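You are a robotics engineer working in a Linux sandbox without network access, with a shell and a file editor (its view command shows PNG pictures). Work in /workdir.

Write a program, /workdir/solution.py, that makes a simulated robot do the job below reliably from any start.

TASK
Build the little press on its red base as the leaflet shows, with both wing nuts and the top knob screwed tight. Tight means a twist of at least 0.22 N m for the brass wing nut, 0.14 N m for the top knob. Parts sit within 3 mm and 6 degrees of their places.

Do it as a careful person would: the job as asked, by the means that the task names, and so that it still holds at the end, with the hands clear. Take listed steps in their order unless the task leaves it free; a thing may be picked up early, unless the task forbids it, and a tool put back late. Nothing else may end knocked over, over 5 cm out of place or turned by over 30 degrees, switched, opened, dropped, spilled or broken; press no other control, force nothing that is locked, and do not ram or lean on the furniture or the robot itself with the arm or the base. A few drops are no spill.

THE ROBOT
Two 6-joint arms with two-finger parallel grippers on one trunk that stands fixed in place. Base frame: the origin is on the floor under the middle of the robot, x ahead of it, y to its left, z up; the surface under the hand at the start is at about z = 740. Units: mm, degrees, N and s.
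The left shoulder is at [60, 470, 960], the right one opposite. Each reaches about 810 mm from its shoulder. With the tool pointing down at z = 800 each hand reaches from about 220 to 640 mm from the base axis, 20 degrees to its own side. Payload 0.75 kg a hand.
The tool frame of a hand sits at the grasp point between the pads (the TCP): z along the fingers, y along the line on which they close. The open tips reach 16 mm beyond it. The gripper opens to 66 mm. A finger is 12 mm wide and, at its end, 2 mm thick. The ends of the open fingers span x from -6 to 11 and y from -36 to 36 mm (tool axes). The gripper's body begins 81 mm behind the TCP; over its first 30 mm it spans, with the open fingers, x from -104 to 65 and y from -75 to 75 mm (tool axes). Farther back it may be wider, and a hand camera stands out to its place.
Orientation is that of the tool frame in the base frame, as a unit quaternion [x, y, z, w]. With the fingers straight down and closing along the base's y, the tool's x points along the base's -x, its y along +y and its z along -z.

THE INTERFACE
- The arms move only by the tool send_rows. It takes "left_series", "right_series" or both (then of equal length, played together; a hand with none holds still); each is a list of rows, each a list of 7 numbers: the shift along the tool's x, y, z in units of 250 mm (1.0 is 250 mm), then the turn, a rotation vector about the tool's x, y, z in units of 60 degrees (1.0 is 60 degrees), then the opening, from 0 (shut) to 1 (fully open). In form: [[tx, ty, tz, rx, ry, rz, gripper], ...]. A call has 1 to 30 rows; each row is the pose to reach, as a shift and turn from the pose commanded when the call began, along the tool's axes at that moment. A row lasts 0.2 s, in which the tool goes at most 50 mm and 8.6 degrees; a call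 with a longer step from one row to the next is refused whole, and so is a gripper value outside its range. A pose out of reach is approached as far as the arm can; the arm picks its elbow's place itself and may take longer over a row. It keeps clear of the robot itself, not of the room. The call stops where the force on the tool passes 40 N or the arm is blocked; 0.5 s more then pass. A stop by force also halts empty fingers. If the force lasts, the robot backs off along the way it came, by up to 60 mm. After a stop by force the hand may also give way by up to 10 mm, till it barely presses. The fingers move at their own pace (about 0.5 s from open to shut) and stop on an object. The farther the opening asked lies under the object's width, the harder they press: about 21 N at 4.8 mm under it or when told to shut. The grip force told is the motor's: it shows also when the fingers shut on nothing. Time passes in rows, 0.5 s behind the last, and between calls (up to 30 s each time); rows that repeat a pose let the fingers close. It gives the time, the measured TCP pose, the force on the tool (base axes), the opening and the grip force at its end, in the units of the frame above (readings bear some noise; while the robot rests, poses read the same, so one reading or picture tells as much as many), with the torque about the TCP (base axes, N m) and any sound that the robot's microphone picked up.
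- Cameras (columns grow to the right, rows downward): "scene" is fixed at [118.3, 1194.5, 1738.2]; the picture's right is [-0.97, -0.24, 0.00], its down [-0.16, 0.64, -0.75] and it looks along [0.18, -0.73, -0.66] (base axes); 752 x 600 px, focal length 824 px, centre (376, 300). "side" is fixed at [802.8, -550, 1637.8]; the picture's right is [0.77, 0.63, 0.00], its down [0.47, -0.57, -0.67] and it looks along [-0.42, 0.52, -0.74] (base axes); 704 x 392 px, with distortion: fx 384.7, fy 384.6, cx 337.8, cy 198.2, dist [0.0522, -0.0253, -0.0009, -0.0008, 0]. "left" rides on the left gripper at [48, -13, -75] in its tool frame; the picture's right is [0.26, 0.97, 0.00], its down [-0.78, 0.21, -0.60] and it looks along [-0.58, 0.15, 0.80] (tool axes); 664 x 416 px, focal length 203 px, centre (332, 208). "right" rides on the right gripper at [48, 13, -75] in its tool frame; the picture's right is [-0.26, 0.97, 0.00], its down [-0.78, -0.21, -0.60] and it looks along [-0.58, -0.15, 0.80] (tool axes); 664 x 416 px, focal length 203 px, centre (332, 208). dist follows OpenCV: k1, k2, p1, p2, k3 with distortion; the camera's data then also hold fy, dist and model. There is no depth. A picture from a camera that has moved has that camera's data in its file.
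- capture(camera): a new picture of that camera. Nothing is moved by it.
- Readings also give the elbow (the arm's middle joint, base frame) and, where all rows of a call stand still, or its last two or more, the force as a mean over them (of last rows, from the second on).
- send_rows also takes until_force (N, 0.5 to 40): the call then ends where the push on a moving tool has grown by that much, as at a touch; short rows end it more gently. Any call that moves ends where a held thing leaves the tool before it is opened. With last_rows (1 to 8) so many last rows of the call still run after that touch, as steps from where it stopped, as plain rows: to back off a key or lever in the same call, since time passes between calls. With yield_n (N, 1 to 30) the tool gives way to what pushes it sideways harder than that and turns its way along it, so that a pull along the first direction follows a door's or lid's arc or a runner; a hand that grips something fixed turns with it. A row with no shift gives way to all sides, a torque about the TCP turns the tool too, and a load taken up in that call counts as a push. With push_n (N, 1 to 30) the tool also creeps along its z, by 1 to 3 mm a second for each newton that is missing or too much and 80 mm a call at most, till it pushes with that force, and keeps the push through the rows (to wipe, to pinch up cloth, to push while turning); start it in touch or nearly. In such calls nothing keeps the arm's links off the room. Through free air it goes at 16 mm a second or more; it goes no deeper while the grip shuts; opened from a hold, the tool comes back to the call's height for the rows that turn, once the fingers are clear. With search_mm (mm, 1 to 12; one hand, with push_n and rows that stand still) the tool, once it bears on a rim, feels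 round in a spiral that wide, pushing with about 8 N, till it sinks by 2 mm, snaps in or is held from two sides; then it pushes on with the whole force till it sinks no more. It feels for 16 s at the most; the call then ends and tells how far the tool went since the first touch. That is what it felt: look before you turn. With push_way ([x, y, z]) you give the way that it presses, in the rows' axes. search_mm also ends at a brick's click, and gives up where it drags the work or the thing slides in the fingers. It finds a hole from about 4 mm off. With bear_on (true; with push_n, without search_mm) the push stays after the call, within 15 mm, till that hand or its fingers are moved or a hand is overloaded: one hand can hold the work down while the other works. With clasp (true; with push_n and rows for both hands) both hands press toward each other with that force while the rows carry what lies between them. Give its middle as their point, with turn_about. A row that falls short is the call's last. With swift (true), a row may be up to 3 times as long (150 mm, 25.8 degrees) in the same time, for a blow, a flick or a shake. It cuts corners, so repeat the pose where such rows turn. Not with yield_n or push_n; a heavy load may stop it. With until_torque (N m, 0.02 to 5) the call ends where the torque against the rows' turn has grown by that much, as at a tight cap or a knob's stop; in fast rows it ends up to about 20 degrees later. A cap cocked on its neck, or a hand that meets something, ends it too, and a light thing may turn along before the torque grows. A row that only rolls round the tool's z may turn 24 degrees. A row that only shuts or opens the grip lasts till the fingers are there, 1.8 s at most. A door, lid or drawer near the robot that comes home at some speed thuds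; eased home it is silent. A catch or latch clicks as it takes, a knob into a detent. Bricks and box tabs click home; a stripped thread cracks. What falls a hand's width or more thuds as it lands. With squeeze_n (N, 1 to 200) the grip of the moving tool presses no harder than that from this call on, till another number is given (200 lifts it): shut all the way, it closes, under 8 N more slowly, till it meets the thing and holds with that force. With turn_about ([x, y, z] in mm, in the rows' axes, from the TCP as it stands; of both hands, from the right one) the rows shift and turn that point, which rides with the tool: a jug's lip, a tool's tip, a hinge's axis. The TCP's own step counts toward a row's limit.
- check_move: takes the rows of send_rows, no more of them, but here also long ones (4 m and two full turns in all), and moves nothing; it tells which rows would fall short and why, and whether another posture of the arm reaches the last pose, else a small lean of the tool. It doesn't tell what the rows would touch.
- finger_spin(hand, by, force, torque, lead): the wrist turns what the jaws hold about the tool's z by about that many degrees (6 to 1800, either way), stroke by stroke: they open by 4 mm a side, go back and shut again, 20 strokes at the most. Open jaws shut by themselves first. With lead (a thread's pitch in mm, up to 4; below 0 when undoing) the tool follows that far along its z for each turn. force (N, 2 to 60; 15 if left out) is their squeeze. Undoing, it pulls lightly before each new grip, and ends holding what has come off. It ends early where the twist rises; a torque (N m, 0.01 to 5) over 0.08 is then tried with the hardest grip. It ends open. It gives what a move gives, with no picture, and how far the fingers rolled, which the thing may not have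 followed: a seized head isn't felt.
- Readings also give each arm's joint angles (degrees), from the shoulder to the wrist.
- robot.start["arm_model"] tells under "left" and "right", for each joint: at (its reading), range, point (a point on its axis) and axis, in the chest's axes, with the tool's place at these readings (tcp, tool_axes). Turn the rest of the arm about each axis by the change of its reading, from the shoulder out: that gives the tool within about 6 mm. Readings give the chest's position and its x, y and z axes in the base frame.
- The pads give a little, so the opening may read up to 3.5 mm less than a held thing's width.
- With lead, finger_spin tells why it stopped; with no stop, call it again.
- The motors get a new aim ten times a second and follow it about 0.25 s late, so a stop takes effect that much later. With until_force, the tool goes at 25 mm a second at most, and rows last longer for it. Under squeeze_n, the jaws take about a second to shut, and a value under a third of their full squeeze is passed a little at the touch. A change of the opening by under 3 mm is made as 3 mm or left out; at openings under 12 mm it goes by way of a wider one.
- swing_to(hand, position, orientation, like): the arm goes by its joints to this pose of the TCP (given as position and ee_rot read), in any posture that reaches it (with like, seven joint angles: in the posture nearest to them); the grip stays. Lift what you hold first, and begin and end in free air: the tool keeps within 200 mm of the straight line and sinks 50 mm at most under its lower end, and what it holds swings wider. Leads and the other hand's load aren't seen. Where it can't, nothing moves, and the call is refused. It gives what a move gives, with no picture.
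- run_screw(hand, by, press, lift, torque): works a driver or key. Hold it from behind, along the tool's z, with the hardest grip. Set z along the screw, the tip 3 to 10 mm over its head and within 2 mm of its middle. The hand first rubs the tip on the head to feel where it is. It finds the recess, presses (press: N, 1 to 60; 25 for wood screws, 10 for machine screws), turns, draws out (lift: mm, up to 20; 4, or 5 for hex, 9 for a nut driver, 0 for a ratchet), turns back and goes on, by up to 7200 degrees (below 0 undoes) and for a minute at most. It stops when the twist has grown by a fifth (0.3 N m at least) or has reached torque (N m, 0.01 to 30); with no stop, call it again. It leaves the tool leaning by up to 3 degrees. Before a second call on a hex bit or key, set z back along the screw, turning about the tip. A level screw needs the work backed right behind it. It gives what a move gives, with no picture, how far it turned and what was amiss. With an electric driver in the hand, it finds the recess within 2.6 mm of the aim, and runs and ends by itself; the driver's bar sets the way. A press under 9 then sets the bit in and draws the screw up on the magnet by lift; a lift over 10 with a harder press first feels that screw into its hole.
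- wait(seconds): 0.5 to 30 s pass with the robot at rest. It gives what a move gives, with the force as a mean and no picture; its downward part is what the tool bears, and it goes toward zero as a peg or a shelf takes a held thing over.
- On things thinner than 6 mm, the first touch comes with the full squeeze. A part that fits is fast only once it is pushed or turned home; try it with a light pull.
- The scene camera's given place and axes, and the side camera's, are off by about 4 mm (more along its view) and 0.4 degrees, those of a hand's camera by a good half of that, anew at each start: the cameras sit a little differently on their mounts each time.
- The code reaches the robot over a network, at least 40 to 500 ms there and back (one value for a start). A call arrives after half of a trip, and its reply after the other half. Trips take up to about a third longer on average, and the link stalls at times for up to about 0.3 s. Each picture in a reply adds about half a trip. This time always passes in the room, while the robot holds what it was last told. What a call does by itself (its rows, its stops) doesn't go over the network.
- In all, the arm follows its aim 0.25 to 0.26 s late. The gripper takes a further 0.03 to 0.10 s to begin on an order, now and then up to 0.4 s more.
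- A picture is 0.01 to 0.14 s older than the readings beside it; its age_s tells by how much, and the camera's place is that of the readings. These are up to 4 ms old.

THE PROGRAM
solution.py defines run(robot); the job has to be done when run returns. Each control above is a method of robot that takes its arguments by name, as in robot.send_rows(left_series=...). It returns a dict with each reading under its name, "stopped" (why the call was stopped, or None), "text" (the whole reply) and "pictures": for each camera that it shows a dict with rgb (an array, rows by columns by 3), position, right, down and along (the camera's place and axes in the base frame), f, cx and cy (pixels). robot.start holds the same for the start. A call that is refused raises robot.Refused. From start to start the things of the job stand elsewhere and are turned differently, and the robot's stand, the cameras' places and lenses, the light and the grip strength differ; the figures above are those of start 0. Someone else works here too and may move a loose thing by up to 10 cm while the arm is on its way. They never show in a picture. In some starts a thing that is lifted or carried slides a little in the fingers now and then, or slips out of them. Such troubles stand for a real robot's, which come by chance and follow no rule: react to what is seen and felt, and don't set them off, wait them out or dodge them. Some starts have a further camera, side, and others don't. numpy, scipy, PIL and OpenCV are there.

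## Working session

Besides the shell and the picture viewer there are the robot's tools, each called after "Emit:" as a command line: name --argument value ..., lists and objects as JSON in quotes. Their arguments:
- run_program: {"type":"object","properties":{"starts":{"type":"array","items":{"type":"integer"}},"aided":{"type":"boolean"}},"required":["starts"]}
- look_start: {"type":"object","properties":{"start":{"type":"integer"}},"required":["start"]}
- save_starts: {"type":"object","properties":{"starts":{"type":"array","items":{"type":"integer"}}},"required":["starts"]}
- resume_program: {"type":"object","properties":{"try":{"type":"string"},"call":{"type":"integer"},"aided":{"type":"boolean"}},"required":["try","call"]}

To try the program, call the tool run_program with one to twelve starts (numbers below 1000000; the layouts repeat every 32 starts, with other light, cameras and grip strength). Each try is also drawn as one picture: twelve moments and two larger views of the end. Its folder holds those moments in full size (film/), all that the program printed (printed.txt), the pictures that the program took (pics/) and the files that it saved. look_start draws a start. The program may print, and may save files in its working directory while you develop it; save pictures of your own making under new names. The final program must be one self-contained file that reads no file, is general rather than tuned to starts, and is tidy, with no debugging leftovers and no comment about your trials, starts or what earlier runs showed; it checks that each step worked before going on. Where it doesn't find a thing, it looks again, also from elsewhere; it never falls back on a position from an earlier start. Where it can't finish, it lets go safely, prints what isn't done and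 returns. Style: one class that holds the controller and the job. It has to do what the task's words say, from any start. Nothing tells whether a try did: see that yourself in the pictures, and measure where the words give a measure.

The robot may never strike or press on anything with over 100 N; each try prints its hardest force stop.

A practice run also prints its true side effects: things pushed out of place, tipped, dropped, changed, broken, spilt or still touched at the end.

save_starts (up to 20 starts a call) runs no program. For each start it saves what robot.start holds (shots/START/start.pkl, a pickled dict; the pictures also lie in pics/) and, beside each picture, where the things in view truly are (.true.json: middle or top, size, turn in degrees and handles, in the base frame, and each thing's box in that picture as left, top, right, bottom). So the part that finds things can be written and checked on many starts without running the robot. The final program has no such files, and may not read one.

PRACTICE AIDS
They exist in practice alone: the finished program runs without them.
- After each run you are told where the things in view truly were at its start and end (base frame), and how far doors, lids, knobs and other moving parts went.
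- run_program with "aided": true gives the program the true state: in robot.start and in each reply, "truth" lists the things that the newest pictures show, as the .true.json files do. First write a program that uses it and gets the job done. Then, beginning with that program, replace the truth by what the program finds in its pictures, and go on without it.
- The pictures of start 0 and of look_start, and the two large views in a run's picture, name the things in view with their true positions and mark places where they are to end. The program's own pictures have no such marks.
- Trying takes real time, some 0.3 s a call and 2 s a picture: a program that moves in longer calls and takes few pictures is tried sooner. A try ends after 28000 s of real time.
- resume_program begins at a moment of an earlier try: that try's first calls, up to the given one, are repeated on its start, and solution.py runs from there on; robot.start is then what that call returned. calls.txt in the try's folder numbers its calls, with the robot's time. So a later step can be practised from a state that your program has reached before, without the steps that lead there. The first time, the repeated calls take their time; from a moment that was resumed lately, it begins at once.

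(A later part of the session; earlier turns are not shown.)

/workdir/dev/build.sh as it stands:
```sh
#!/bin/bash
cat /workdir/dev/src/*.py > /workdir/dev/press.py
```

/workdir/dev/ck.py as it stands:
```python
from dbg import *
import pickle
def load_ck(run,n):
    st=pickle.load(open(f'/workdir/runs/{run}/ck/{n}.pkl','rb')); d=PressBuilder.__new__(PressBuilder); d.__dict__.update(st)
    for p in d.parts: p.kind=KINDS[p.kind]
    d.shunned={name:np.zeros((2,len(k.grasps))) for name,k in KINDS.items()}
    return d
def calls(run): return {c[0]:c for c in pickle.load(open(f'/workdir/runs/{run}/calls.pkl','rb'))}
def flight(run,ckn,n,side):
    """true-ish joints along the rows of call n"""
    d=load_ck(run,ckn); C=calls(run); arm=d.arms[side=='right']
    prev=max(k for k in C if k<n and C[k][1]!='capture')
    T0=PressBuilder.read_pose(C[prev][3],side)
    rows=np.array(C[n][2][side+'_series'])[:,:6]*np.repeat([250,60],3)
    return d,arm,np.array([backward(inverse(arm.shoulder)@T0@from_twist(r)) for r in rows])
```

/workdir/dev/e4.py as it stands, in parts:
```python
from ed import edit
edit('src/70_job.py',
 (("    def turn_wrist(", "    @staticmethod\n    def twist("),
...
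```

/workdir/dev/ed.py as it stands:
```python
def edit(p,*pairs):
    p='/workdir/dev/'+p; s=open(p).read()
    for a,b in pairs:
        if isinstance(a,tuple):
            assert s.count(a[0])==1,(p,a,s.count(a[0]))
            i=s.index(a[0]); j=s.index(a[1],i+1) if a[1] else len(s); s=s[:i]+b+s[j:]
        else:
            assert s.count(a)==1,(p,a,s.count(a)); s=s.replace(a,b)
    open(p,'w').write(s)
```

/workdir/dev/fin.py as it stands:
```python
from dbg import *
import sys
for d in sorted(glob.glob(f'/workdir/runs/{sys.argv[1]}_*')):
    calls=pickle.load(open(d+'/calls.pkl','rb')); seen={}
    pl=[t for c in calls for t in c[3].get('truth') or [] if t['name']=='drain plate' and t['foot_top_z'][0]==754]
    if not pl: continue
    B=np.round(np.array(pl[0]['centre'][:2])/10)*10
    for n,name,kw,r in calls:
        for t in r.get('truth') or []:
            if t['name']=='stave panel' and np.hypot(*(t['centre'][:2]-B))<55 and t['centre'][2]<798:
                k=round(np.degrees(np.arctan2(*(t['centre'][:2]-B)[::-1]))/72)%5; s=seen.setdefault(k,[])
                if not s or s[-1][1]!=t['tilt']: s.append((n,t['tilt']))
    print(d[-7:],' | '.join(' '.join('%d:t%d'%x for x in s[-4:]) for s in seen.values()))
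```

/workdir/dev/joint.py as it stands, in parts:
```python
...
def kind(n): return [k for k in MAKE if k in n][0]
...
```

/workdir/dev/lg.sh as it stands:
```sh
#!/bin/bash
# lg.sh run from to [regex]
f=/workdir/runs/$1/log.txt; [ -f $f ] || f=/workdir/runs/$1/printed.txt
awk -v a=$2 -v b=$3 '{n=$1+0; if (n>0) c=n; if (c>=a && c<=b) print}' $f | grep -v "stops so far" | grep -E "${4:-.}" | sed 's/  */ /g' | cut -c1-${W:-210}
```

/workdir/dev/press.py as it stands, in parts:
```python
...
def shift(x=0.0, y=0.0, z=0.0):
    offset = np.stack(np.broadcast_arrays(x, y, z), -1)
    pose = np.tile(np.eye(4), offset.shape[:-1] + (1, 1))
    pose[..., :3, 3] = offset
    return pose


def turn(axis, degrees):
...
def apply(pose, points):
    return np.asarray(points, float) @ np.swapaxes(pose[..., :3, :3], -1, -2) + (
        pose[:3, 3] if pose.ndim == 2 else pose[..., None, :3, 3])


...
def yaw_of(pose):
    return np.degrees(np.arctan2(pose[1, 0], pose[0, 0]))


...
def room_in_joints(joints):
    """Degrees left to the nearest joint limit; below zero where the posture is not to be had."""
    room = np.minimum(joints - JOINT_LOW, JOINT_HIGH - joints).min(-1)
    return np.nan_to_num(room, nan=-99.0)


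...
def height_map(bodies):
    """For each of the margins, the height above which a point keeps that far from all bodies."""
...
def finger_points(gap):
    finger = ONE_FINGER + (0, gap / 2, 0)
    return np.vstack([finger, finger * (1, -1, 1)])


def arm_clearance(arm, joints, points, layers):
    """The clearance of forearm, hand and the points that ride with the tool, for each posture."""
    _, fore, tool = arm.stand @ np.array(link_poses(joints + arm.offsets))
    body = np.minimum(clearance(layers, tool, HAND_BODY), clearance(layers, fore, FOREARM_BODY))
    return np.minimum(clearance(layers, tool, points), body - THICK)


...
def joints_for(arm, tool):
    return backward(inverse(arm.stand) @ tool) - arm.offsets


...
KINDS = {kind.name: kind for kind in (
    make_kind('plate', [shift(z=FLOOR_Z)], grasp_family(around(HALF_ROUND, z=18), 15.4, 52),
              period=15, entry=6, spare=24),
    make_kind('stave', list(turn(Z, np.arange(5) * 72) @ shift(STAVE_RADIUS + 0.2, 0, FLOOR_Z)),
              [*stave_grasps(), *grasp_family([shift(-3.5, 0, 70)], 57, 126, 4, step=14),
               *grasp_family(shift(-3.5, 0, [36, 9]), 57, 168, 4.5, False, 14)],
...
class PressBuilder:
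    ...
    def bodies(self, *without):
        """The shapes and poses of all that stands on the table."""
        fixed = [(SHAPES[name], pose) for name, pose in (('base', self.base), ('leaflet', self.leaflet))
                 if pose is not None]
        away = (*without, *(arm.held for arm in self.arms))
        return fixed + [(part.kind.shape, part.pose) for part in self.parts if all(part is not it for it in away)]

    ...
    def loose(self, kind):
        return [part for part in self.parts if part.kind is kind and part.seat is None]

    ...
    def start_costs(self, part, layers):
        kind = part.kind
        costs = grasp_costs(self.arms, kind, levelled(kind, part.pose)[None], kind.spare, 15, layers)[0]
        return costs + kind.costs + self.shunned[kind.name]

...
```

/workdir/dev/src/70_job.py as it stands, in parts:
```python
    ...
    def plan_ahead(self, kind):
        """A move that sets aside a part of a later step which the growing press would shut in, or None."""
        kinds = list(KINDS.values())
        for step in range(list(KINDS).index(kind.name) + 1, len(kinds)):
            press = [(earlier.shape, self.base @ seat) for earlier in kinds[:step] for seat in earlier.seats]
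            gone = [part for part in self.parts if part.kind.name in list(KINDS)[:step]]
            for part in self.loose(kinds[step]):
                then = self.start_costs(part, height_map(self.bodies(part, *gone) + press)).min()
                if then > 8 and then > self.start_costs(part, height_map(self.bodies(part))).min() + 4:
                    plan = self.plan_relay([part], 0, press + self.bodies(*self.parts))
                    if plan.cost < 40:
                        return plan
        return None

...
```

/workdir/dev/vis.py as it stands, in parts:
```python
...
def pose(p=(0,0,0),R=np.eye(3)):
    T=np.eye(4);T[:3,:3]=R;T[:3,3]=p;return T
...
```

View /workdir/shots/3/pics/000_scene.png

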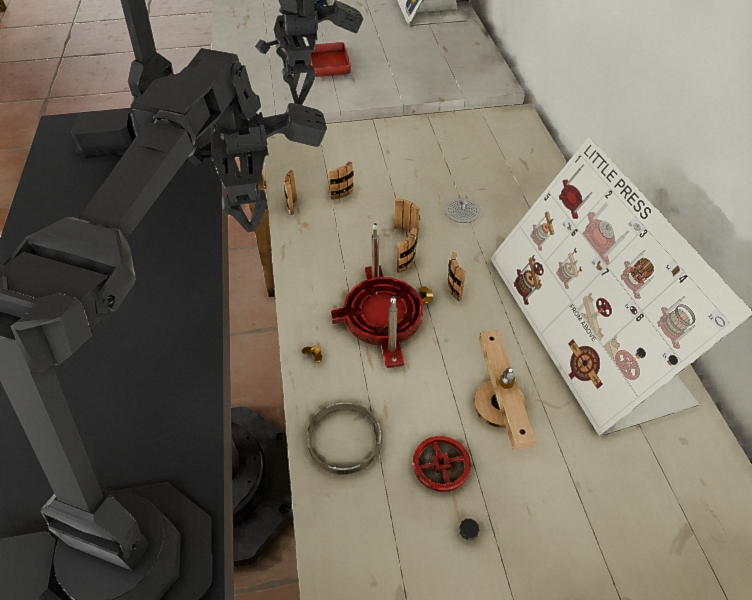

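```bash
cd /workdir/dev; cat > e9.py <<'E'
from ed import edit
edit('src/70_job.py',
 (('        """A move that sets aside a part of a later step',"            gone = "),
'''        """A move that sets aside a part which the growing press would shut in before its turn, or None."""
        kinds = list(KINDS.values())
        for step in range(list(KINDS).index(kind.name), len(kinds)):
            earlier = kinds[:step + (kinds[step].name == 'stave')]
            press = [(other.shape, self.base @ seat) for other in earlier for seat in other.seats]
'''))
E
python e9.py; ./build.sh; (timeout 580 python t17.py 3 2 0 1 4 5 6 7 8 9 > a.txt &) ; timeout 580 python t17.py 14 15 10 11 12 13 16 17 18 19 > b.txt; sleep 8; cat a.txt b.txt | sed 's/; hoop.*\(FAIL\)/ ... \1/; s/; hoop.*//; s/stave/s/g' | cut -c1-250
```

```text
3 [454. -52.] 7s s~* r 22.2(56,56); nut~ r 21.7(25,25); plate l 5.3(42,42); s r 1.0(20,20); s l 3.0(30,30); s l 1.8(20,20); s l 6.8(10,10); s~ l 15.1(30,30); s r 2.6(10,10)
2 [457.  -4.] 8s plate l 1.3(10,10); s l 2.9(30,30); s l 5.2(40,40); s l 6.6(20,20); s~ l 9.1(30,30); s r 1.1(10,10); s~* r 12.3(28,28); s r 1.2(10,10)
0 [403.  59.] 6s plate l 0.0(0,0); s l 3.0(10,10); s l 1.1(10,10); s r 1.2(20,20); s l 1.6(10,10); s l 0.8(10,10)
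1 [406. -46.] 5s plate r 3.4(31,31); s r 3.2(30,30); s l 2.6(30,30); s l 1.1(20,20); s r 5.4(30,30); s l 1.8(0,0)
4 [457.  47.] 5s plate l 2.0(10,10); s l 1.1(20,20); s l 3.1(30,30); s l 3.5(30,30); s l 1.6(10,10); s l 0.7(10,10)
5 [457. -49.] 6s plate l 3.7(31,31); s r 1.0(20,20); s l 3.0(30,30); s r 3.0(30,30); s l 1.7(20,20); s l 7.5(10,10)
6 [445.  44.] 5s plate l 0.2(10,10); s l 1.2(20,20); s l 3.2(30,30); s r 0.9(20,20); s l 1.8(10,10); s l 1.5(10,10)
7 [457.  -1.] 10s wheel~ r 15.8(40,40); plate~ l 9.6(31,31); plate l 1.0(10,10); s l 2.5(30,30); s l 4.8(30,30); s l 3.4(30,30); s r 0.8(10,10); s~ l 8.0(20,20); s r 1.2(10,10)
8 [397. -43.] 6s plate l 0.8(10,10); s l 3.3(30,30); s r 1.6(20,20); s l 1.2(10,10); s~ l 7.7(10,10); s r 1.5(10,10); s~ r 9.2(30,30); s r 0.8(10,10)
9 [406. -46.] 8s plate l 1.5(21,21); s l 3.6(30,30); s l 4.4(30,30); s l 0.9(20,20); s~ l 7.5(10,10); s r 1.5(10,10); s~ l 10.8(40,40); s r 0.7(10,10)
14 [514.   2.] 6s plate l 4.1(31,31); s* l 10.0(42,42); s l 3.4(30,30); s l 8.6(50,50); s l 1.1(20,20); s~* l 15.1(28,28); s l 4.1(30,30)
15 [ 415. -151.] 8s plate r 0.0(0,0); s r 0.8(10,10); s r 1.2(10,10); s r 3.7(30,30); s~ l 6.9(10,10); s r 0.7(10,10); s~ l 14.9(40,40); s r 1.9(10,10)
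10 [409. -67.] 5s plate l 5.5(31,31); s r 2.2(10,10); s r 1.9(0,0); s l 1.5(20,20); s~ l 8.4(10,10); s r 1.7(10,10); s r 5.3(30,30)
11 [ 403. -145.] 9s plate r 0.3(10,10); s r 1.3(10,10); s~ l 7.1(10,10); s r 1.2(10,10); s l 5.3(30,30); s~ l 6.5(10,10); s r 0.7(10,10); s~* l 12.5(28,28); s r 1.8(10,10)
12 [448. 104.] 10s plate l 0.0(0,0); s l 2.4(0,0); s l 0.8(10,10); s l 1.8(0,0); s l 0.7(10,10); s~ l 10.1(30,30); nut~ l 25.5(35,35); s l 1.8(10,10)
13 [400.  -1.] 6s plate l 0.2(10,10); s l 1.1(20,20); s l 1.1(10,10); s l 0.7(10,10); s l 2.5(10,10); s l 5.3(30,30)
16 [502.  50.] 6s nut~ r 33.6(45,30); plate l 1.3(21,21); s l 2.9(30,30); s l 3.0(30,30); s l 3.2(30,30); s l 0.7(10,10); s l 1.6(10,10)
17 [406.  62.] 9s plate l 2.6(21,21); s l 2.6(10,10); s l 1.0(10,10); s l 1.4(10,10); s l 1.6(10,10); s l 1.4(10,10)
18 [451.  -1.] 7s plate l 0.8(10,10); s l 2.7(30,30); s l 3.9(30,30); s l 3.8(30,30); s l 2.6(30,30); s~* l 12.3(28,28); s l 1.2(10,10)
19 [412.  47.] 9s plate l 0.0(0,0); s l 3.3(30,30); s l 1.0(10,10); s l 1.5(10,10); s l 1.5(10,10); s l 0.8(10,10)
```

Emit:
run_program --starts '[46,48,44,49,50,39,35,34,51,45]' --aided true

```text
start 46: the program ran to its end; ended at 2029 s after 1135 calls; force stops 14, the hardest at 40 N; side effects: none; picture: runs/025_start46/film.png
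truly, at the start (base frame, mm): drain plate middle [688.0, 270.0, 753.0], turned -48.0 degrees; stave panel middle [473.0, 270.0, 780.0], turned -78.0 degrees; stave panel middle [370.0, 359.0, 780.0], turned -11.0 degrees; stave panel middle [468.0, 203.0, 780.0], turned -75.0 degrees; stave panel middle [425.0, 475.0, 780.0], turned -160.0 degrees; stave panel middle [636.0, 129.0, 780.0], turned -29.0 degrees; press hoop middle [390.0, -281.0, 748.0], turned 163.0 degrees; press beam middle [628.0, -57.0, 797.0], turned -158.0 degrees; hand wheel middle [581.0, -320.0, 746.0], turned 65.0 degrees; brass wing nut middle [443.0, 122.0, 749.0], turned -90.0 degrees; brass wing nut middle [380.0, 7.0, 749.0], turned -88.0 degrees; top knob middle [401.0, -79.0, 751.0], turned 55.0 degrees
truly, at the end (base frame, mm): drain plate middle [511.0, -1.0, 768.0], turned -62.0 degrees; stave panel middle [558.0, -1.0, 794.0], turned 0.0 degrees; stave panel middle [526.0, 46.0, 794.0], turned 71.0 degrees; stave panel middle [526.0, -46.0, 794.0], turned -71.0 degrees; stave panel middle [471.0, -28.0, 794.0], turned -144.0 degrees; stave panel middle [471.0, 28.0, 794.0], turned 145.0 degrees; press hoop middle [510.0, 0.0, 820.0], turned -55.0 degrees; press beam middle [510.0, 1.0, 871.0], turned -90.0 degrees; hand wheel middle [510.0, 1.0, 916.0], turned -175.0 degrees; brass wing nut middle [510.0, 88.0, 897.0], turned 44.0 degrees; brass wing nut middle [510.0, -88.0, 897.0], turned -42.0 degrees; top knob middle [510.0, 1.0, 934.0], turned 16.0 degrees
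stave: it slipped out of the fingers
stave: it slipped out of the fingers
beam: the arm was stopped on its way
The press is built.

start 48: the program ran to its end; ended at 1749 s after 1037 calls; force stops 21, the hardest at 43 N; side effects: none; picture: runs/025_start48/film.png
truly, at the start (base frame, mm): drain plate middle [629.0, 181.0, 753.0], turned -86.0 degrees; stave panel middle [479.0, 501.0, 780.0], turned -98.0 degrees; stave panel middle [366.0, 400.0, 780.0], turned -34.0 degrees; stave panel middle [346.0, 161.0, 780.0], turned -103.0 degrees; stave panel middle [652.0, 496.0, 780.0], turned 121.0 degrees; stave panel middle [701.0, 322.0, 780.0], turned 29.0 degrees; press hoop middle [436.0, -187.0, 748.0], turned 87.0 degrees; press beam middle [774.0, -270.0, 797.0], turned -7.0 degrees; hand wheel middle [584.0, -208.0, 746.0], turned 63.0 degrees; brass wing nut middle [396.0, -460.0, 749.0], turned 3.0 degrees; brass wing nut middle [620.0, -32.0, 749.0], turned -75.0 degrees; top knob middle [530.0, -342.0, 751.0], turned 32.0 degrees; scrap tray middle [520.0, 1000.0, 754.0], turned -90.0 degrees
truly, at the end (base frame, mm): stave panel middle [526.0, 4.0, 794.0], turned -71.0 degrees; stave panel middle [472.0, 22.0, 794.0], turned -143.0 degrees; stave panel middle [558.0, 49.0, 794.0], turned 0.0 degrees; stave panel middle [472.0, 78.0, 794.0], turned 144.0 degrees; stave panel middle [525.0, 96.0, 794.0], turned 72.0 degrees; press hoop middle [510.0, 50.0, 820.0], turned 142.0 degrees; press beam middle [511.0, 51.0, 871.0], turned 90.0 degrees; hand wheel middle [584.0, -208.0, 746.0], turned 63.0 degrees; brass wing nut middle [510.0, -38.0, 897.0], turned 98.0 degrees; brass wing nut middle [620.0, -32.0,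 749.0], turned -75.0 degrees; top knob middle [530.0, -342.0, 751.0], turned 32.0 degrees
hoop: the hand does not come to rest in its place
beam: the grip missed
beam: the grip missed
beam: the arm was stopped on its way
nut: it does not come tight
nut: no grasp can be found for it
Not done: nut, wheel, knob

start 44: the program ran to its end; ended at 1038 s after 634 calls; force stops 0; side effects: none; picture: runs/025_start44/film.png
truly, at the start (base frame, mm): drain plate middle [467.0, 395.0, 753.0], turned -115.0 degrees; stave panel middle [322.0, 551.0, 780.0], turned -107.0 degrees; stave panel middle [363.0, 371.0, 780.0], turned 86.0 degrees; stave panel middle [328.0, 162.0, 780.0], turned 50.0 degrees; stave panel middle [532.0, 43.0, 780.0], turned 99.0 degrees; stave panel middle [530.0, 250.0, 780.0], turned -130.0 degrees; press hoop middle [387.0, -198.0, 748.0], turned -84.0 degrees; press beam middle [646.0, -242.0, 797.0], turned -144.0 degrees; hand wheel middle [376.0, -415.0, 746.0], turned 113.0 degrees; brass wing nut middle [387.0, -312.0, 749.0], turned -38.0 degrees; brass wing nut middle [616.0, 37.0, 749.0], turned 27.0 degrees; top knob middle [364.0, -8.0, 751.0], turned -47.0 degrees
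truly, at the end (base frame, mm): drain plate middle [461.0, 99.0, 767.0], turned -175.0 degrees; stave panel middle [422.0, 128.0, 794.0], turned 144.0 degrees; stave panel middle [508.0, 100.0, 794.0], turned 1.0 degrees; stave panel middle [475.0, 145.0, 794.0], turned 72.0 degrees; press hoop middle [461.0, 99.0, 820.0], turned 20.0 degrees; press beam middle [460.0, 99.0, 871.0], turned 90.0 degrees; hand wheel middle [376.0, -415.0, 746.0], turned 113.0 degrees; brass wing nut middle [616.0, 37.0, 749.0], turned 27.0 degrees; top knob middle [364.0, -8.0, 751.0], turned -47.0 degrees
beam: there is no free way
nut: no grasp can be found for it
nut: no grasp can be found for it
nut: no grasp can be found for it
nut: no grasp can be found for it
nut: no grasp can be found for it
Not done: nut, wheel, knob

start 49: the program ran to its end; ended at 1262 s after 847 calls; force stops 0; side effects: none; picture: runs/025_start49/film.png
truly, at the start (base frame, mm): drain plate middle [577.0, 83.0, 753.0], turned -45.0 degrees; stave panel middle [480.0, 155.0, 780.0], turned 163.0 degrees; stave panel middle [290.0, 179.0, 780.0], turned 16.0 degrees; stave panel middle [363.0, 244.0, 780.0], turned -85.0 degrees; stave panel middle [525.0, 515.0, 780.0], turned 25.0 degrees; stave panel middle [432.0, 245.0, 780.0], turned -19.0 degrees; press hoop middle [309.0, -258.0, 748.0], turned -124.0 degrees; press beam middle [677.0, -305.0, 797.0], turned -172.0 degrees; hand wheel middle [470.0, -176.0, 746.0], turned 103.0 degrees; brass wing nut middle [283.0, -32.0, 749.0], turned 139.0 degrees; brass wing nut middle [480.0, -51.0, 749.0], turned -128.0 degrees; top knob middle [349.0, -377.0, 751.0], turned -129.0 degrees
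truly, at the end (base frame, mm): stave panel middle [425.0, 96.0, 794.0], turned 72.0 degrees; stave panel middle [424.0, 5.0, 794.0], turned -71.0 degrees; stave panel middle [372.0, 21.0, 794.0], turned -144.0 degrees; stave panel middle [458.0, 49.0, 794.0], turned 0.0 degrees; stave panel middle [372.0, 79.0, 794.0], turned 144.0 degrees; press hoop middle [410.0, 50.0, 820.0], turned -163.0 degrees; press beam middle [409.0, 49.0, 871.0], turned -90.0 degrees; hand wheel middle [409.0, 50.0, 916.0], turned 91.0 degrees; brass wing nut middle [410.0, 138.0, 897.0], turned -115.0 degrees; brass wing nut middle [410.0, -38.0, 897.0], turned -44.0 degrees; top knob middle [409.0, 49.0, 933.0], turned -125.0 degrees
nut: the grip missed
The press is built.

start 50: the program ran to its end; ended at 1455 s after 949 calls; force stops 0; side effects: none; picture: runs/025_start50/film.png
truly, at the start (base frame, mm): drain plate middle [593.0, 386.0, 753.0], turned 52.0 degrees; stave panel middle [603.0, 71.0, 780.0], turned -23.0 degrees; stave panel middle [506.0, 347.0, 780.0], turned -8.0 degrees; stave panel middle [324.0, 310.0, 780.0], turned -106.0 degrees; stave panel middle [622.0, 151.0, 780.0], turned -166.0 degrees; stave panel middle [433.0, 232.0, 780.0], turned -68.0 degrees; press hoop middle [501.0, -350.0, 748.0], turned -111.0 degrees; press beam middle [538.0, -517.0, 797.0], turned -10.0 degrees; hand wheel middle [590.0, -169.0, 746.0], turned 14.0 degrees; brass wing nut middle [347.0, 52.0, 749.0], turned -141.0 degrees; brass wing nut middle [353.0, -65.0, 749.0], turned -6.0 degrees; top knob middle [694.0, -276.0, 751.0], turned 106.0 degrees
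truly, at the end (base frame, mm): drain plate middle [461.0, -1.0, 767.0], turned 21.0 degrees; stave panel middle [422.0, 28.0, 794.0], turned 144.0 degrees; stave panel middle [508.0, -1.0, 794.0], turned 0.0 degrees; stave panel middle [476.0, 45.0, 794.0], turned 72.0 degrees; stave panel middle [422.0, -28.0, 794.0], turned -145.0 degrees; stave panel middle [476.0, -46.0, 794.0], turned -71.0 degrees; press hoop middle [460.0, 0.0, 820.0], turned -127.0 degrees; press beam middle [461.0, 1.0, 871.0], turned -90.0 degrees; hand wheel middle [461.0, 1.0, 916.0], turned -5.0 degrees; brass wing nut middle [460.0, 88.0, 897.0], turned -139.0 degrees; brass wing nut middle [460.0, -88.0, 897.0], turned -38.0 degrees; top knob middle [461.0, 1.0, 933.0], turned 163.0 degrees
stave: it slipped out of the fingers
The press is built.

start 39: the program ran to its end; ended at 1368 s after 895 calls; force stops 0; side effects: none; picture: runs/025_start39/film.png
truly, at the start (base frame, mm): drain plate middle [619.0, 96.0, 753.0], turned -164.0 degrees; stave panel middle [324.0, 5.0, 780.0], turned 124.0 degrees; stave panel middle [591.0, 209.0, 780.0], turned 92.0 degrees; stave panel middle [465.0, 353.0, 780.0], turned 172.0 degrees; stave panel middle [473.0, 134.0, 780.0], turned 38.0 degrees; stave panel middle [406.0, 233.0, 780.0], turned 108.0 degrees; press hoop middle [341.0, -213.0, 748.0], turned 93.0 degrees; press beam middle [599.0, -331.0, 797.0], turned 14.0 degrees; hand wheel middle [632.0, -37.0, 746.0], turned 129.0 degrees; brass wing nut middle [315.0, 104.0, 749.0], turned 152.0 degrees; brass wing nut middle [586.0, -180.0, 749.0], turned 140.0 degrees; top knob middle [654.0, -200.0, 751.0], turned 72.0 degrees
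truly, at the end (base frame, mm): drain plate middle [460.0, 0.0, 767.0], turned 139.0 degrees; stave panel middle [422.0, 29.0, 794.0], turned 144.0 degrees; stave panel middle [508.0, -1.0, 794.0], turned 1.0 degrees; stave panel middle [475.0, -46.0, 794.0], turned -72.0 degrees; stave panel middle [422.0, -28.0, 794.0], turned -144.0 degrees; stave panel middle [475.0, 45.0, 794.0], turned 72.0 degrees; press hoop middle [459.0, 0.0, 820.0], turned 53.0 degrees; press beam middle [461.0, -1.0, 871.0], turned 90.0 degrees; hand wheel middle [461.0, -1.0, 916.0], turned -90.0 degrees; brass wing nut middle [460.0, 88.0, 897.0], turned -138.0 degrees; brass wing nut middle [460.0, -88.0, 897.0], turned -51.0 degrees; top knob middle [461.0, -1.0, 933.0], turned 125.0 degrees
The press is built.

start 35: the program ran to its end; ended at 604 s after 243 calls; force stops 0; side effects: none; picture: runs/025_start35/film.png
truly, at the start (base frame, mm): drain plate middle [686.0, 212.0, 753.0], turned 134.0 degrees; stave panel middle [606.0, -13.0, 780.0], turned -174.0 degrees; stave panel middle [313.0, 292.0, 780.0], turned 167.0 degrees; stave panel middle [430.0, 310.0, 780.0], turned -67.0 degrees; stave panel middle [531.0, 69.0, 780.0], turned -46.0 degrees; stave panel middle [550.0, 170.0, 780.0], turned 46.0 degrees; press hoop middle [352.0, -294.0, 748.0], turned -71.0 degrees; press beam middle [619.0, -276.0, 797.0], turned -92.0 degrees; hand wheel middle [497.0, -363.0, 746.0], turned -176.0 degrees; brass wing nut middle [549.0, -21.0, 749.0], turned -97.0 degrees; brass wing nut middle [320.0, -122.0, 749.0], turned -47.0 degrees; top knob middle [510.0, -473.0, 751.0], turned -22.0 degrees
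truly, at the end (base frame, mm): drain plate middle [746.0, 210.0, 753.0], turned 131.0 degrees; stave panel middle [490.0, -238.0, 780.0], turned -61.0 degrees; stave panel middle [313.0, 292.0, 780.0], turned 167.0 degrees; stave panel middle [430.0, 310.0, 780.0], turned -67.0 degrees; stave panel middle [531.0, 69.0, 780.0], turned -46.0 degrees; stave panel middle [550.0, 170.0, 780.0], turned 46.0 degrees; press hoop middle [352.0, -294.0, 748.0], turned -71.0 degrees; press beam middle [619.0, -276.0, 797.0], turned -92.0 degrees; hand wheel middle [497.0, -363.0, 746.0], turned -176.0 degrees; brass wing nut middle [354.0, 132.0, 749.0], turned -71.0 degrees; brass wing nut middle [320.0, -122.0, 749.0], turned -47.0 degrees; top knob middle [510.0, -473.0, 751.0], turned -22.0 degrees
plate: it slipped out of the fingers
plate: it is not where it was
plate: no grasp can be found for it
plate: no grasp can be found for it
plate: no grasp can be found for it
plate: no grasp can be found for it
Not done: plate, stave, hoop, beam, nut, wheel, knob

start 34: the program ran to its end; ended at 1478 s after 958 calls; force stops 1, the hardest at 40 N; side effects: none; picture: runs/025_start34/film.png
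truly, at the start (base frame, mm): drain plate middle [536.0, 360.0, 753.0], turned -14.0 degrees; stave panel middle [598.0, 115.0, 780.0], turned -53.0 degrees; stave panel middle [514.0, 226.0, 780.0], turned -134.0 degrees; stave panel middle [434.0, 336.0, 780.0], turned 130.0 degrees; stave panel middle [584.0, -65.0, 780.0], turned 66.0 degrees; stave panel middle [306.0, 382.0, 780.0], turned 40.0 degrees; press hoop middle [364.0, -329.0, 748.0], turned -100.0 degrees; press beam middle [706.0, -339.0, 797.0], turned 37.0 degrees; hand wheel middle [530.0, -299.0, 746.0], turned -98.0 degrees; brass wing nut middle [328.0, 107.0, 749.0], turned 127.0 degrees; brass wing nut middle [479.0, -216.0, 749.0], turned 11.0 degrees; top knob middle [480.0, -405.0, 751.0], turned -171.0 degrees
truly, at the end (base frame, mm): drain plate middle [460.0, -1.0, 767.0], turned -84.0 degrees; stave panel middle [422.0, -28.0, 794.0], turned -143.0 degrees; stave panel middle [475.0, -45.0, 794.0], turned -71.0 degrees; stave panel middle [508.0, 0.0, 794.0], turned -1.0 degrees; stave panel middle [421.0, 29.0, 794.0], turned 144.0 degrees; stave panel middle [475.0, 45.0, 794.0], turned 72.0 degrees; press hoop middle [460.0, 1.0, 820.0], turned -121.0 degrees; press beam middle [461.0, 1.0, 871.0], turned 90.0 degrees; hand wheel middle [461.0, 1.0, 916.0], turned -95.0 degrees; brass wing nut middle [460.0, -88.0, 897.0], turned -47.0 degrees; brass wing nut middle [460.0, 88.0, 897.0], turned -140.0 degrees; top knob middle [461.0, 1.0, 933.0], turned -177.0 degrees
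plate: the grip missed
The press is built.

start 51: the program ran to its end; ended at 1702 s after 863 calls; force stops 1, the hardest at 40 N; side effects: none; picture: runs/025_start51/film.png
truly, at the start (base frame, mm): drain plate middle [542.0, 407.0, 753.0], turned 81.0 degrees; stave panel middle [407.0, 229.0, 780.0], turned -151.0 degrees; stave panel middle [294.0, 142.0, 780.0], turned 123.0 degrees; stave panel middle [428.0, 453.0, 780.0], turned 9.0 degrees; stave panel middle [309.0, 390.0, 780.0], turned -81.0 degrees; stave panel middle [295.0, 286.0, 780.0], turned -91.0 degrees; press hoop middle [344.0, -260.0, 748.0], turned -106.0 degrees; press beam middle [567.0, 73.0, 797.0], turned 99.0 degrees; hand wheel middle [556.0, -447.0, 746.0], turned 60.0 degrees; brass wing nut middle [277.0, 29.0, 749.0], turned 13.0 degrees; brass wing nut middle [457.0, 134.0, 749.0], turned -133.0 degrees; top knob middle [253.0, -111.0, 751.0], turned 141.0 degrees
truly, at the end (base frame, mm): stave panel middle [426.0, 4.0, 794.0], turned -71.0 degrees; stave panel middle [372.0, 79.0, 794.0], turned 144.0 degrees; stave panel middle [458.0, 49.0, 794.0], turned 0.0 degrees; stave panel middle [424.0, 96.0, 794.0], turned 72.0 degrees; stave panel middle [371.0, 22.0, 794.0], turned -144.0 degrees; press hoop middle [410.0, 50.0, 820.0], turned -22.0 degrees; press beam middle [411.0, 50.0, 871.0], turned 90.0 degrees; hand wheel middle [411.0, 50.0, 916.0], turned 92.0 degrees; brass wing nut middle [410.0, -38.0, 897.0], turned -46.0 degrees; brass wing nut middle [410.0, 138.0, 897.0], turned -133.0 degrees; top knob middle [411.0, 50.0, 933.0], turned -112.0 degrees
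nut: there is no free way
nut: the grip missed
The press is built.

start 45: the program ran to its end; ended at 1687 s after 887 calls; force stops 0; side effects: none; picture: runs/025_start45/film.png
truly, at the start (base frame, mm): drain plate middle [405.0, 205.0, 753.0], turned 93.0 degrees; stave panel middle [547.0, 253.0, 780.0], turned -125.0 degrees; stave panel middle [305.0, 273.0, 780.0], turned 53.0 degrees; stave panel middle [364.0, 95.0, 780.0], turned -149.0 degrees; stave panel middle [409.0, 386.0, 780.0], turned 112.0 degrees; stave panel middle [546.0, 115.0, 780.0], turned 18.0 degrees; press hoop middle [295.0, -382.0, 748.0], turned 7.0 degrees; press beam middle [513.0, -361.0, 797.0], turned -138.0 degrees; hand wheel middle [322.0, -174.0, 746.0], turned -103.0 degrees; brass wing nut middle [477.0, 96.0, 749.0], turned 105.0 degrees; brass wing nut middle [529.0, 27.0, 749.0], turned -7.0 degrees; top knob middle [559.0, -65.0, 751.0], turned -45.0 degrees
truly, at the end (base frame, mm): drain plate middle [411.0, 0.0, 767.0], turned 78.0 degrees; stave panel middle [426.0, -46.0, 794.0], turned -72.0 degrees; stave panel middle [372.0, 28.0, 794.0], turned 144.0 degrees; stave panel middle [372.0, -28.0, 794.0], turned -144.0 degrees; stave panel middle [425.0, 45.0, 794.0], turned 73.0 degrees; stave panel middle [458.0, -1.0, 794.0], turned 1.0 degrees; press hoop middle [411.0, 1.0, 820.0], turned 23.0 degrees; press beam middle [410.0, 0.0, 871.0], turned -90.0 degrees; hand wheel middle [410.0, -1.0, 916.0], turned -90.0 degrees; brass wing nut middle [410.0, -88.0, 897.0], turned 145.0 degrees; brass wing nut middle [410.0, 88.0, 897.0], turned 40.0 degrees; top knob middle [410.0, 0.0, 933.0], turned -3.0 degrees
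nut: the grip missed
The press is built.
```

```bash
cd /workdir; python dev/fin.py 025 | cut -c1-200 | grep -c t1[0-9][0-9]; for s in 44 48 35; do echo == $s; W=170 dev/lg.sh 025_start$s 0 2000 "> pick_up|!!|new nut|BASE|tell_ends" | head -42; done
```

```text
0
== 44
51 136s new nut [609.0 52.2 748.9 y24 t91] true [616 37 749] y27 t90 z[740 758]
51 136s new nut [390.9 -300.4 753.1 y-37 t117] true [ 387 -312 749] y-38 t90 z[740 758]
51 136s BASE [457.7 103.9]
51 136s > pick_up plate left cost 0.0 seat 0 lean 0 0 w15 [464.8 400.1 740.0 y1 t0] -> [457.7 103.9 754.0 y-60 t0] cpu 0
78 196s > pick_up stave left cost 3.1 seat 4 lean 29 30 w8 [526.4 252.5 740.0 y-129 t0] -> [473.2 56.2 754.0 y-72 t0] cpu 0
108 230s > pick_up stave left cost 0.8 seat 0 lean 10 10 w8 [327.9 167.4 740.0 y50 t0] -> [507.9 103.9 754.0 y0 t0] cpu 1
137 262s > pick_up stave left cost 1.1 seat 2 lean 10 10 w8 [361.0 378.1 740.1 y86 t0] -> [417.1 133.4 754.0 y144 t0] cpu 0
171 299s > pick_up stave left cost 0.7 seat 3 lean 9 10 w8 [317.3 554.6 739.8 y-108 t0] -> [417.1 74.4 754.0 y-144 t0] cpu 0
200 332s > pick_up stave left cost 12.4 seat None lean 19 19 w8 [528.6 49.4 740.0 y99 t0] -> [507.7 335.3 740.0 y90 t0] cpu 1
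224 365s > pick_up stave left cost 3.2 seat 1 lean 10 10 w8 [507.7 335.8 739.9 y90 t0] -> [473.2 151.7 754.0 y72 t0] cpu 0
251 396s > pick_up hoop right cost 14.7 seat 0 lean 31 31 w3 [385.4 -194.1 740.5 y-1 t0] -> [457.7 103.9 831.0 y100 t0] cpu 0
278 431s > pick_up beam right cost 15.0 seat 0 lean 42 41 w32 [644.1 -238.2 739.4 y36 t0] -> [457.7 103.9 814.0 y90 t0] cpu 1
289 449s !! fit_in there is no free way
324 511s > pick_up beam right cost 14.2 seat 0 lean 41 41 w32 [437.0 -194.9 738.7 y150 t0] -> [457.7 103.9 814.0 y-90 t0] cpu 1
368 585s > pick_up nut right cost 12.3 seat None lean 32 50 w42 [390.9 -300.4 753.1 y-37 t117] -> [349.8 -79.0 745.0 y-144 t35] cpu 1
370 591s > pick_up nut right cost 8.5 seat None lean 10 45 w42 [391.2 -299.1 748.5 y-41 t90] -> [349.8 -79.0 745.0 y-144 t35] cpu 1
396 624s > pick_up nut left cost 1.3 seat 0 lean 19 19 w42 [353.6 -81.5 739.7 y-144 t1] -> [457.7 15.9 893.0 y-105 t0] cpu 0
== 48
49 144s new nut [634.9 -25.4 748.9 y-76 t90] true [620 -32 749] y-75 t90 z[740 758]
49 144s new nut [394.7 -450.1 740.1 y19 t0] true [ 396 -460 749] y3 t90 z[740 758]
49 144s BASE [512.3 54.6]
49 144s > pick_up plate left cost 1.5 seat 0 lean 20 20 w15 [631.6 184.3 740.4 y-1 t0] -> [512.3 54.6 754.0 y-30 t0] cpu 0
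75 208s > pick_up stave left cost 6.5 seat 0 lean 27 28 w57 [347.6 163.7 740.1 y-103 t0] -> [562.5 54.6 754.0 y0 t0] cpu 1
77 214s > tell_ends 
79 219s > pick_up stave left cost 6.5 seat 0 lean 27 28 w57 [348.1 164.2 740.1 y-103 t0] -> [562.5 54.6 754.0 y0 t0] cpu 0
114 263s > pick_up stave left cost 3.3 seat 4 lean 29 30 w8 [480.8 503.5 740.1 y-98 t0] -> [527.8 6.9 754.0 y-72 t0] cpu 0
147 308s > pick_up stave left cost 3.0 seat 1 lean 30 30 w8 [703.8 328.4 739.9 y30 t0] -> [527.8 102.3 754.0 y72 t0] cpu 0
174 345s > pick_up stave left cost 1.0 seat 2 lean 10 10 w8 [652.8 504.2 739.8 y122 t0] -> [471.6 84.1 754.0 y144 t0] cpu 0
204 387s > pick_up stave left cost 0.9 seat 3 lean 10 10 w8 [369.1 404.6 739.8 y-34 t1] -> [471.6 25.1 754.0 y-144 t0] cpu 0
236 430s > pick_up hoop right cost 14.6 seat 0 lean 31 31 w3 [438.2 -181.1 740.2 y-0 t0] -> [512.3 54.6 831.0 y-40 t0] cpu 0
323 553s !! fit_in the hand does not come to rest in its place
359 619s > pick_up hoop right cost 14.4 seat 0 lean 31 31 w3 [644.3 -374.6 738.5 y-24 t0] -> [512.3 54.6 831.0 y60 t0] cpu 0
386 661s > pick_up beam right cost 25.6 seat None lean 52 52 w15 [775.7 -265.3 739.7 y-8 t0] -> [472.3 -255.4 740.0 y90 t0] cpu 1
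397 679s !! pick_up the grip missed
419 726s new nut [391.0 -438.0 753.2 y13 t122] true [ 396 -460 749] y3 t90 z[740 758]
419 726s > pick_up beam right cost 25.8 seat None lean 52 52 w15 [777.5 -265.1 740.3 y-7 t0] -> [472.3 -255.4 740.0 y-90 t0] cpu 1
430 751s !! pick_up the grip missed
452 799s new nut [398.3 -453.2 740.0 y-19 t0] true [ 396 -460 749] y3 t90 z[740 758]
452 799s > pick_up beam right cost 28.3 seat None lean 52 52 w15 [775.6 -264.8 739.4 y-7 t0] -> [602.3 -445.4 740.0 y-90 t0] cpu 1
465 830s !! relay the arm was stopped on its way
508 921s > pick_up beam right cost 11.0 seat 0 lean 41 41 w32 [696.9 -317.9 739.6 y-9 t0] -> [512.3 54.6 814.0 y90 t0] cpu 1
554 1004s > pick_up nut right cost 1.5 seat 0 lean 20 19 w42 [398.3 -453.2 740.0 y-19 t0] -> [512.3 -33.4 893.0 y-15 t0] cpu 0
556 1011s > pick_up nut right cost 7.9 seat None lean 29 25 w42 [400.8 -443.6 748.8 y2 t90] -> [400.2 -38.3 745.0 y144 t35] cpu 1
580 1046s > pick_up nut right cost 1.1 seat 0 lean 19 19 w42 [398.5 -39.7 739.9 y143 t0] -> [512.3 -33.4 893.0 y165 t0] cpu 0
881 1491s !! screw_down it does not come tight
== 35
50 147s new nut [554.7 -18.8 748.7 y-98 t93] true [549 -21 749] y-97 t90 z[740 758]
50 147s new nut [323.8 -111.3 748.6 y-47 t93] true [ 320 -122 749] y-47 t90 z[740 758]
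50 147s BASE [454.3 -47.3]
50 147s > pick_up stave right cost 23.1 seat None lean 56 56 w57 [599.7 -10.8 739.8 y-175 t1] -> [485.0 -238.5 740.0 y-60 t0] cpu 1
61 197s !! relay it slipped out of the fingers
84 246s > pick_up stave right cost 22.4 seat None lean 56 56 w57 [603.1 -10.2 739.8 y-171 t0] -> [485.0 -238.5 740.0 y-60 t0] cpu 1
106 295s > pick_up nut right cost 32.6 seat None lean 30 30 w34 [554.7 -18.8 748.7 y-98 t93] -> [354.9 136.2 748.8 y-72 t90] cpu 1
138 344s > pick_up plate left cost 6.0 seat 0 lean 40 41 w15 [682.2 213.7 739.8 y1 t1] -> [454.3 -47.3 754.0 y15 t0] cpu 0
141 358s !! pick_up it is not where it was
```

```bash
cd /workdir/dev; ls ../runs/025_start35/ck ../runs/025_start44/ck ../runs/025_start48/ck | tr '\n' ' '; cat > t64.py <<'E'
from ck import *
import sys
def probe(run,n,name,xy,h):
    d=load_ck(run,n); part=min(d.loose(KINDS[name]),key=lambda p:np.linalg.norm(p.pose[:2,3]-xy)); c=apply(part.pose,part.kind.middle); L=height_map(d.bodies(part))
    print(run,n,name,c.round(),'yaw',round(yaw_of(part.pose)),'best',d.start_costs(part,L).min().round(1),'leaflet',d.leaflet[:2,3].round(),round(yaw_of(d.leaflet)))
    for arm in d.arms:
        t=c-arm.stand[:3,3]; b=np.degrees(np.arctan2(t[1],t[0])); 
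        if np.hypot(*t[:2])>770: continue
        print(' ',arm.side,'dist %.0f bearing %.0f'%(np.hypot(*t[:2]),b),'offs',arm.offsets.round(1))
        for half in (0,180):
          out=[]
          for lean in (30,35,40,45,50,55,60):
            T=shift(c[0],c[1],740+h)@turn(Z,b)@turn(Y,-lean)@turn(Z,half)@DOWN@shift(*-PAD); q=joints_for(arm,T)
            if not np.isnan(q).any(): out.append('%d: s%.0f e%.0f p%.0f r%.0f c%d'%(lean,q[1],q[2],q[4],q[5],arm_clearance(arm,q[None],finger_points(40),L)[0]))
          print('    ',' | '.join(out))
if __name__=='__main__':
    N=lambda r:sorted(int(f[:-4]) for f in os.listdir(f'/workdir/runs/{r}/ck'))
    import os
    probe('025_start35',N('025_start35')[-1],'plate',(746,210),18)
    for n in (51,251): probe('025_start44',n,'nut',(610,50),7)
    for n in (49,236): probe('025_start48',n,'nut',(635,-25),7)
E
sed -i '1a import os' t64.py; python t64.py
```

```text
../runs/025_start35/ck: 106.pkl 138.pkl 163.pkl 183.pkl 203.pkl 223.pkl 50.pkl 84.pkl  ../runs/025_start44/ck: 108.pkl 137.pkl 171.pkl 200.pkl 224.pkl 251.pkl 278.pkl 324.pkl 368.pkl 370.pkl 396.pkl 428.pkl 51.pkl 532.pkl 554.pkl 574.pkl 594.pkl 614.pkl 78.pkl  ../runs/025_start48/ck: 1015.pkl 114.pkl 147.pkl 174.pkl 204.pkl 236.pkl 359.pkl 386.pkl 419.pkl 452.pkl 49.pkl 508.pkl 554.pkl 556.pkl 580.pkl 612.pkl 75.pkl 79.pkl 903.pkl 025_start35 223 plate [744. 212. 753.] yaw -1 best inf leaflet [ 728. -145.] 8
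  left dist 744 bearing -21 offs [ 1.1 -0.1 -0.8 -4.4 -1.  -2.3]
     45: s75 e29 p33 r2 c16 | 50: s71 e40 p21 r2 c18 | 55: s69 e47 p11 r2 c16 | 60: s68 e52 p2 r-9 c8
     45: s73 e34 p29 r182 c12 | 50: s70 e43 p19 r182 c2 | 55: s68 e49 p9 r181 c-12 | 60: s68 e53 p2 r15 c-12
025_start44 51 nut [613.  42. 749.] yaw 24 best inf leaflet [685. 227.] -4
  left dist 709 bearing -38 offs [ 1.5  0.2  0.  -4.3 -1.6  1.4]
     35: s70 e35 p41 r-1 c-12 | 40: s66 e46 p29 r-1 c-12 | 45: s64 e53 p19 r-1 c-12 | 50: s63 e59 p10 r-0 c-12 | 55: s63 e63 p2 r152 c-12 | 60: s63 e66 p10 r177 c-12
     30: s75 e25 p52 r-181 c-12 | 35: s69 e40 p38 r-181 c-12 | 40: s65 e49 p27 r-181 c-12 | 45: s64 e55 p18 r-181 c-12 | 50: s63 e60 p8 r-180 c-12 | 55: s63 e64 p3 r-7 c-12 | 60: s63 e67 p11 r-2 c-12
  right dist 756 bearing 42 offs [ 0.7 -0.4  0.  -1.8 -1.  -1.4]
     50: s78 e26 p27 r2 c-12 | 55: s75 e36 p15 r2 c-12 | 60: s74 e42 p5 r2 c-12
     50: s77 e31 p23 r-178 c-12 | 55: s74 e39 p13 r-178 c-12 | 60: s73 e44 p4 r-177 c-12
025_start44 251 nut [613.  42. 749.] yaw 24 best inf leaflet [685. 227.] -4
  left dist 709 bearing -38 offs [ 1.5  0.2  0.  -4.3 -1.6  1.4]
     35: s70 e35 p41 r-1 c-6 | 40: s66 e46 p29 r-1 c-10 | 45: s64 e53 p19 r-1 c-12 | 50: s63 e59 p10 r-0 c-12 | 55: s63 e63 p2 r152 c-12 | 60: s63 e66 p10 r177 c-12
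     30: s75 e25 p52 r-181 c-12 | 35: s69 e40 p38 r-181 c-12 | 40: s65 e49 p27 r-181 c-12 | 45: s64 e55 p18 r-181 c-12 | 50: s63 e60 p8 r-180 c-12 | 55: s63 e64 p3 r-7 c-12 | 60: s63 e67 p11 r-2 c-12
  right dist 756 bearing 42 offs [ 0.7 -0.4  0.  -1.8 -1.  -1.4]
     50: s78 e26 p27 r2 c6 | 55: s75 e36 p15 r2 c6 | 60: s74 e42 p5 r2 c-2
     50: s77 e31 p23 r-178 c-10 | 55: s74 e39 p13 r-178 c-12 | 60: s73 e44 p4 r-177 c-12
025_start48 49 nut [624. -28. 749.] yaw -76 best inf leaflet [747.  63.] -3
  left dist 757 bearing -41 offs [-1.7  0.2  0.   5.4 -1.9 -1.2]
     50: s79 e25 p28 r1 c-10 | 55: s75 e35 p16 r1 c-12 | 60: s74 e42 p6 r2 c-12
     50: s77 e30 p25 r-179 c-12 | 55: s74 e38 p14 r-178 c-12 | 60: s74 e43 p5 r-177 c-12
  right dist 710 bearing 38 offs [ 0.4  0.2 -0.6 -0.7  1.1 -1.7]
     35: s70 e36 p38 r2 c4 | 40: s66 e46 p27 r2 c-4 | 45: s64 e53 p17 r2 c-8 | 50: s63 e59 p7 r2 c-12 | 55: s62 e63 p-1 r178 c-12 | 60: s63 e66 p7 r182 c-12
     30: s75 e25 p49 r-178 c-12 | 35: s68 e40 p35 r-178 c-12 | 40: s65 e49 p25 r-178 c-12 | 45: s63 e56 p15 r-178 c-12 | 50: s63 e61 p6 r-178 c-12 | 55: s62 e64 p0 r1 c-12 | 60: s63 e67 p9 r2 c-12
025_start48 236 nut [624. -28. 749.] yaw -76 best inf leaflet [747.  63.] -3
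  left dist 757 bearing -41 offs [-1.7  0.2  0.   5.4 -1.9 -1.2]
     50: s79 e25 p28 r1 c-12 | 55: s75 e35 p16 r1 c-12 | 60: s74 e42 p6 r2 c-12
     50: s77 e30 p25 r-179 c-12 | 55: s74 e38 p14 r-178 c-12 | 60: s74 e43 p5 r-177 c-12
  right dist 710 bearing 38 offs [ 0.4  0.2 -0.6 -0.7  1.1 -1.7]
     35: s70 e36 p38 r2 c-2 | 40: s66 e46 p27 r2 c-4 | 45: s64 e53 p17 r2 c-8 | 50: s63 e59 p7 r2 c-12 | 55: s62 e63 p-1 r178 c-12 | 60: s63 e66 p7 r182 c-12
     30: s75 e25 p49 r-178 c-12 | 35: s68 e40 p35 r-178 c-12 | 40: s65 e49 p25 r-178 c-12 | 45: s63 e56 p15 r-178 c-12 | 50: s63 e61 p6 r-178 c-12 | 55: s62 e64 p0 r1 c-12 | 60: s63 e67 p9 r2 c-12
```

```bash
cd /workdir/dev; cat > t65.py <<'E'
from ck import *
def brute(d,c,B,rolls,gap,h):
    L=height_map(B); best=[]
    G=np.array([(y,l,r) for y in range(0,360,6) for l in range(25,61,3) for r in rolls])
    T=shift(c[0],c[1],740+h)@turn(Z,G[:,0])@turn(Y,-G[:,1])@turn(Z,G[:,2])@DOWN@shift(*-PAD)
    for arm in d.arms:
        q=joints_for(arm,T); ok=np.flatnonzero(room_in_joints(q)>-5)
        if not len(ok): continue
        cl=np.concatenate([arm_clearance(arm,q[ok[i:i+300]],finger_points(gap),L) for i in range(0,len(ok),300)])
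        i=ok[(cl+0.1*room_in_joints(q[ok])).argmax()]; best.append('%s c%d n%d %s s%.0f e%.0f'%(arm.side[0],cl.max(),(cl>=0).sum(),G[i],q[i,1],q[i,2]))
    return ' | '.join(best)
for run,ns,xy in (('025_start44',(51,251,368),(610,50)),('025_start48',(49,236,554),(635,-25))):
    for n in ns:
        d=load_ck(run,n); part=min(d.loose(KINDS['nut']),key=lambda p:np.linalg.norm(p.pose[:2,3]-xy)); c=apply(part.pose,part.kind.middle)
        for label,B in (('all',d.bodies(part)),)+((('base only',d.bodies()[:2]),) if n==ns[0] else ()):
            print(run,n,label); print('   pinch',brute(d,c,B,(0,180),50,7)); print('   tilted',brute(d,c,B,(0,-20,20,160,180,200),50,12)); print('   poke',brute(d,c,B,range(0,360,30),0,9))
E
python t65.py
```

```text
025_start44 51 all
   pinch l c-2 n0 [294  55   0] s69 e50
   tilted l c0 n2 [294  55   0] s68 e50
   poke l c2 n2 [294  55  90] s69 e50
025_start44 51 base only
   pinch l c4 n11 [324  37   0] s69 e40
   tilted l c8 n68 [324  37   0] s68 e40
   poke l c8 n83 [324  34 210] s69 e37
025_start44 251 all
   pinch l c0 n3 [312  40   0] s67 e44
   tilted l c2 n3 [306  40   0] s68 e42
   poke l c2 n5 [306  40   0] s68 e41
025_start44 368 all
   pinch l c-2 n0 [306  40   0] s69 e41
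   tilted l c-2 n0 [312  40   0] s67 e44
   poke l c-2 n0 [306  40  90] s68 e42
025_start48 49 all
   pinch r c6 n24 [60 55  0] s66 e56
   tilted r c8 n70 [66 49  0] s68 e46
   poke r c10 n136 [ 54  40 270] s68 e43
025_start48 49 base only
   pinch r c6 n28 [60 55  0] s66 e56
   tilted r c12 n81 [66 55  0] s67 e51
   poke r c10 n165 [ 54  49 270] s65 e55
025_start48 236 all
   pinch r c6 n19 [60 55  0] s66 e56
   tilted r c8 n61 [66 49  0] s68 e46
   poke r c10 n127 [ 54  40 270] s68 e43
025_start48 554 all
   pinch r c-2 n0 [66 55  0] s68 e51
   tilted r c4 n6 [ 66  58 -20] s68 e53
   poke r c6 n38 [ 48  37 240] s68 e41
```

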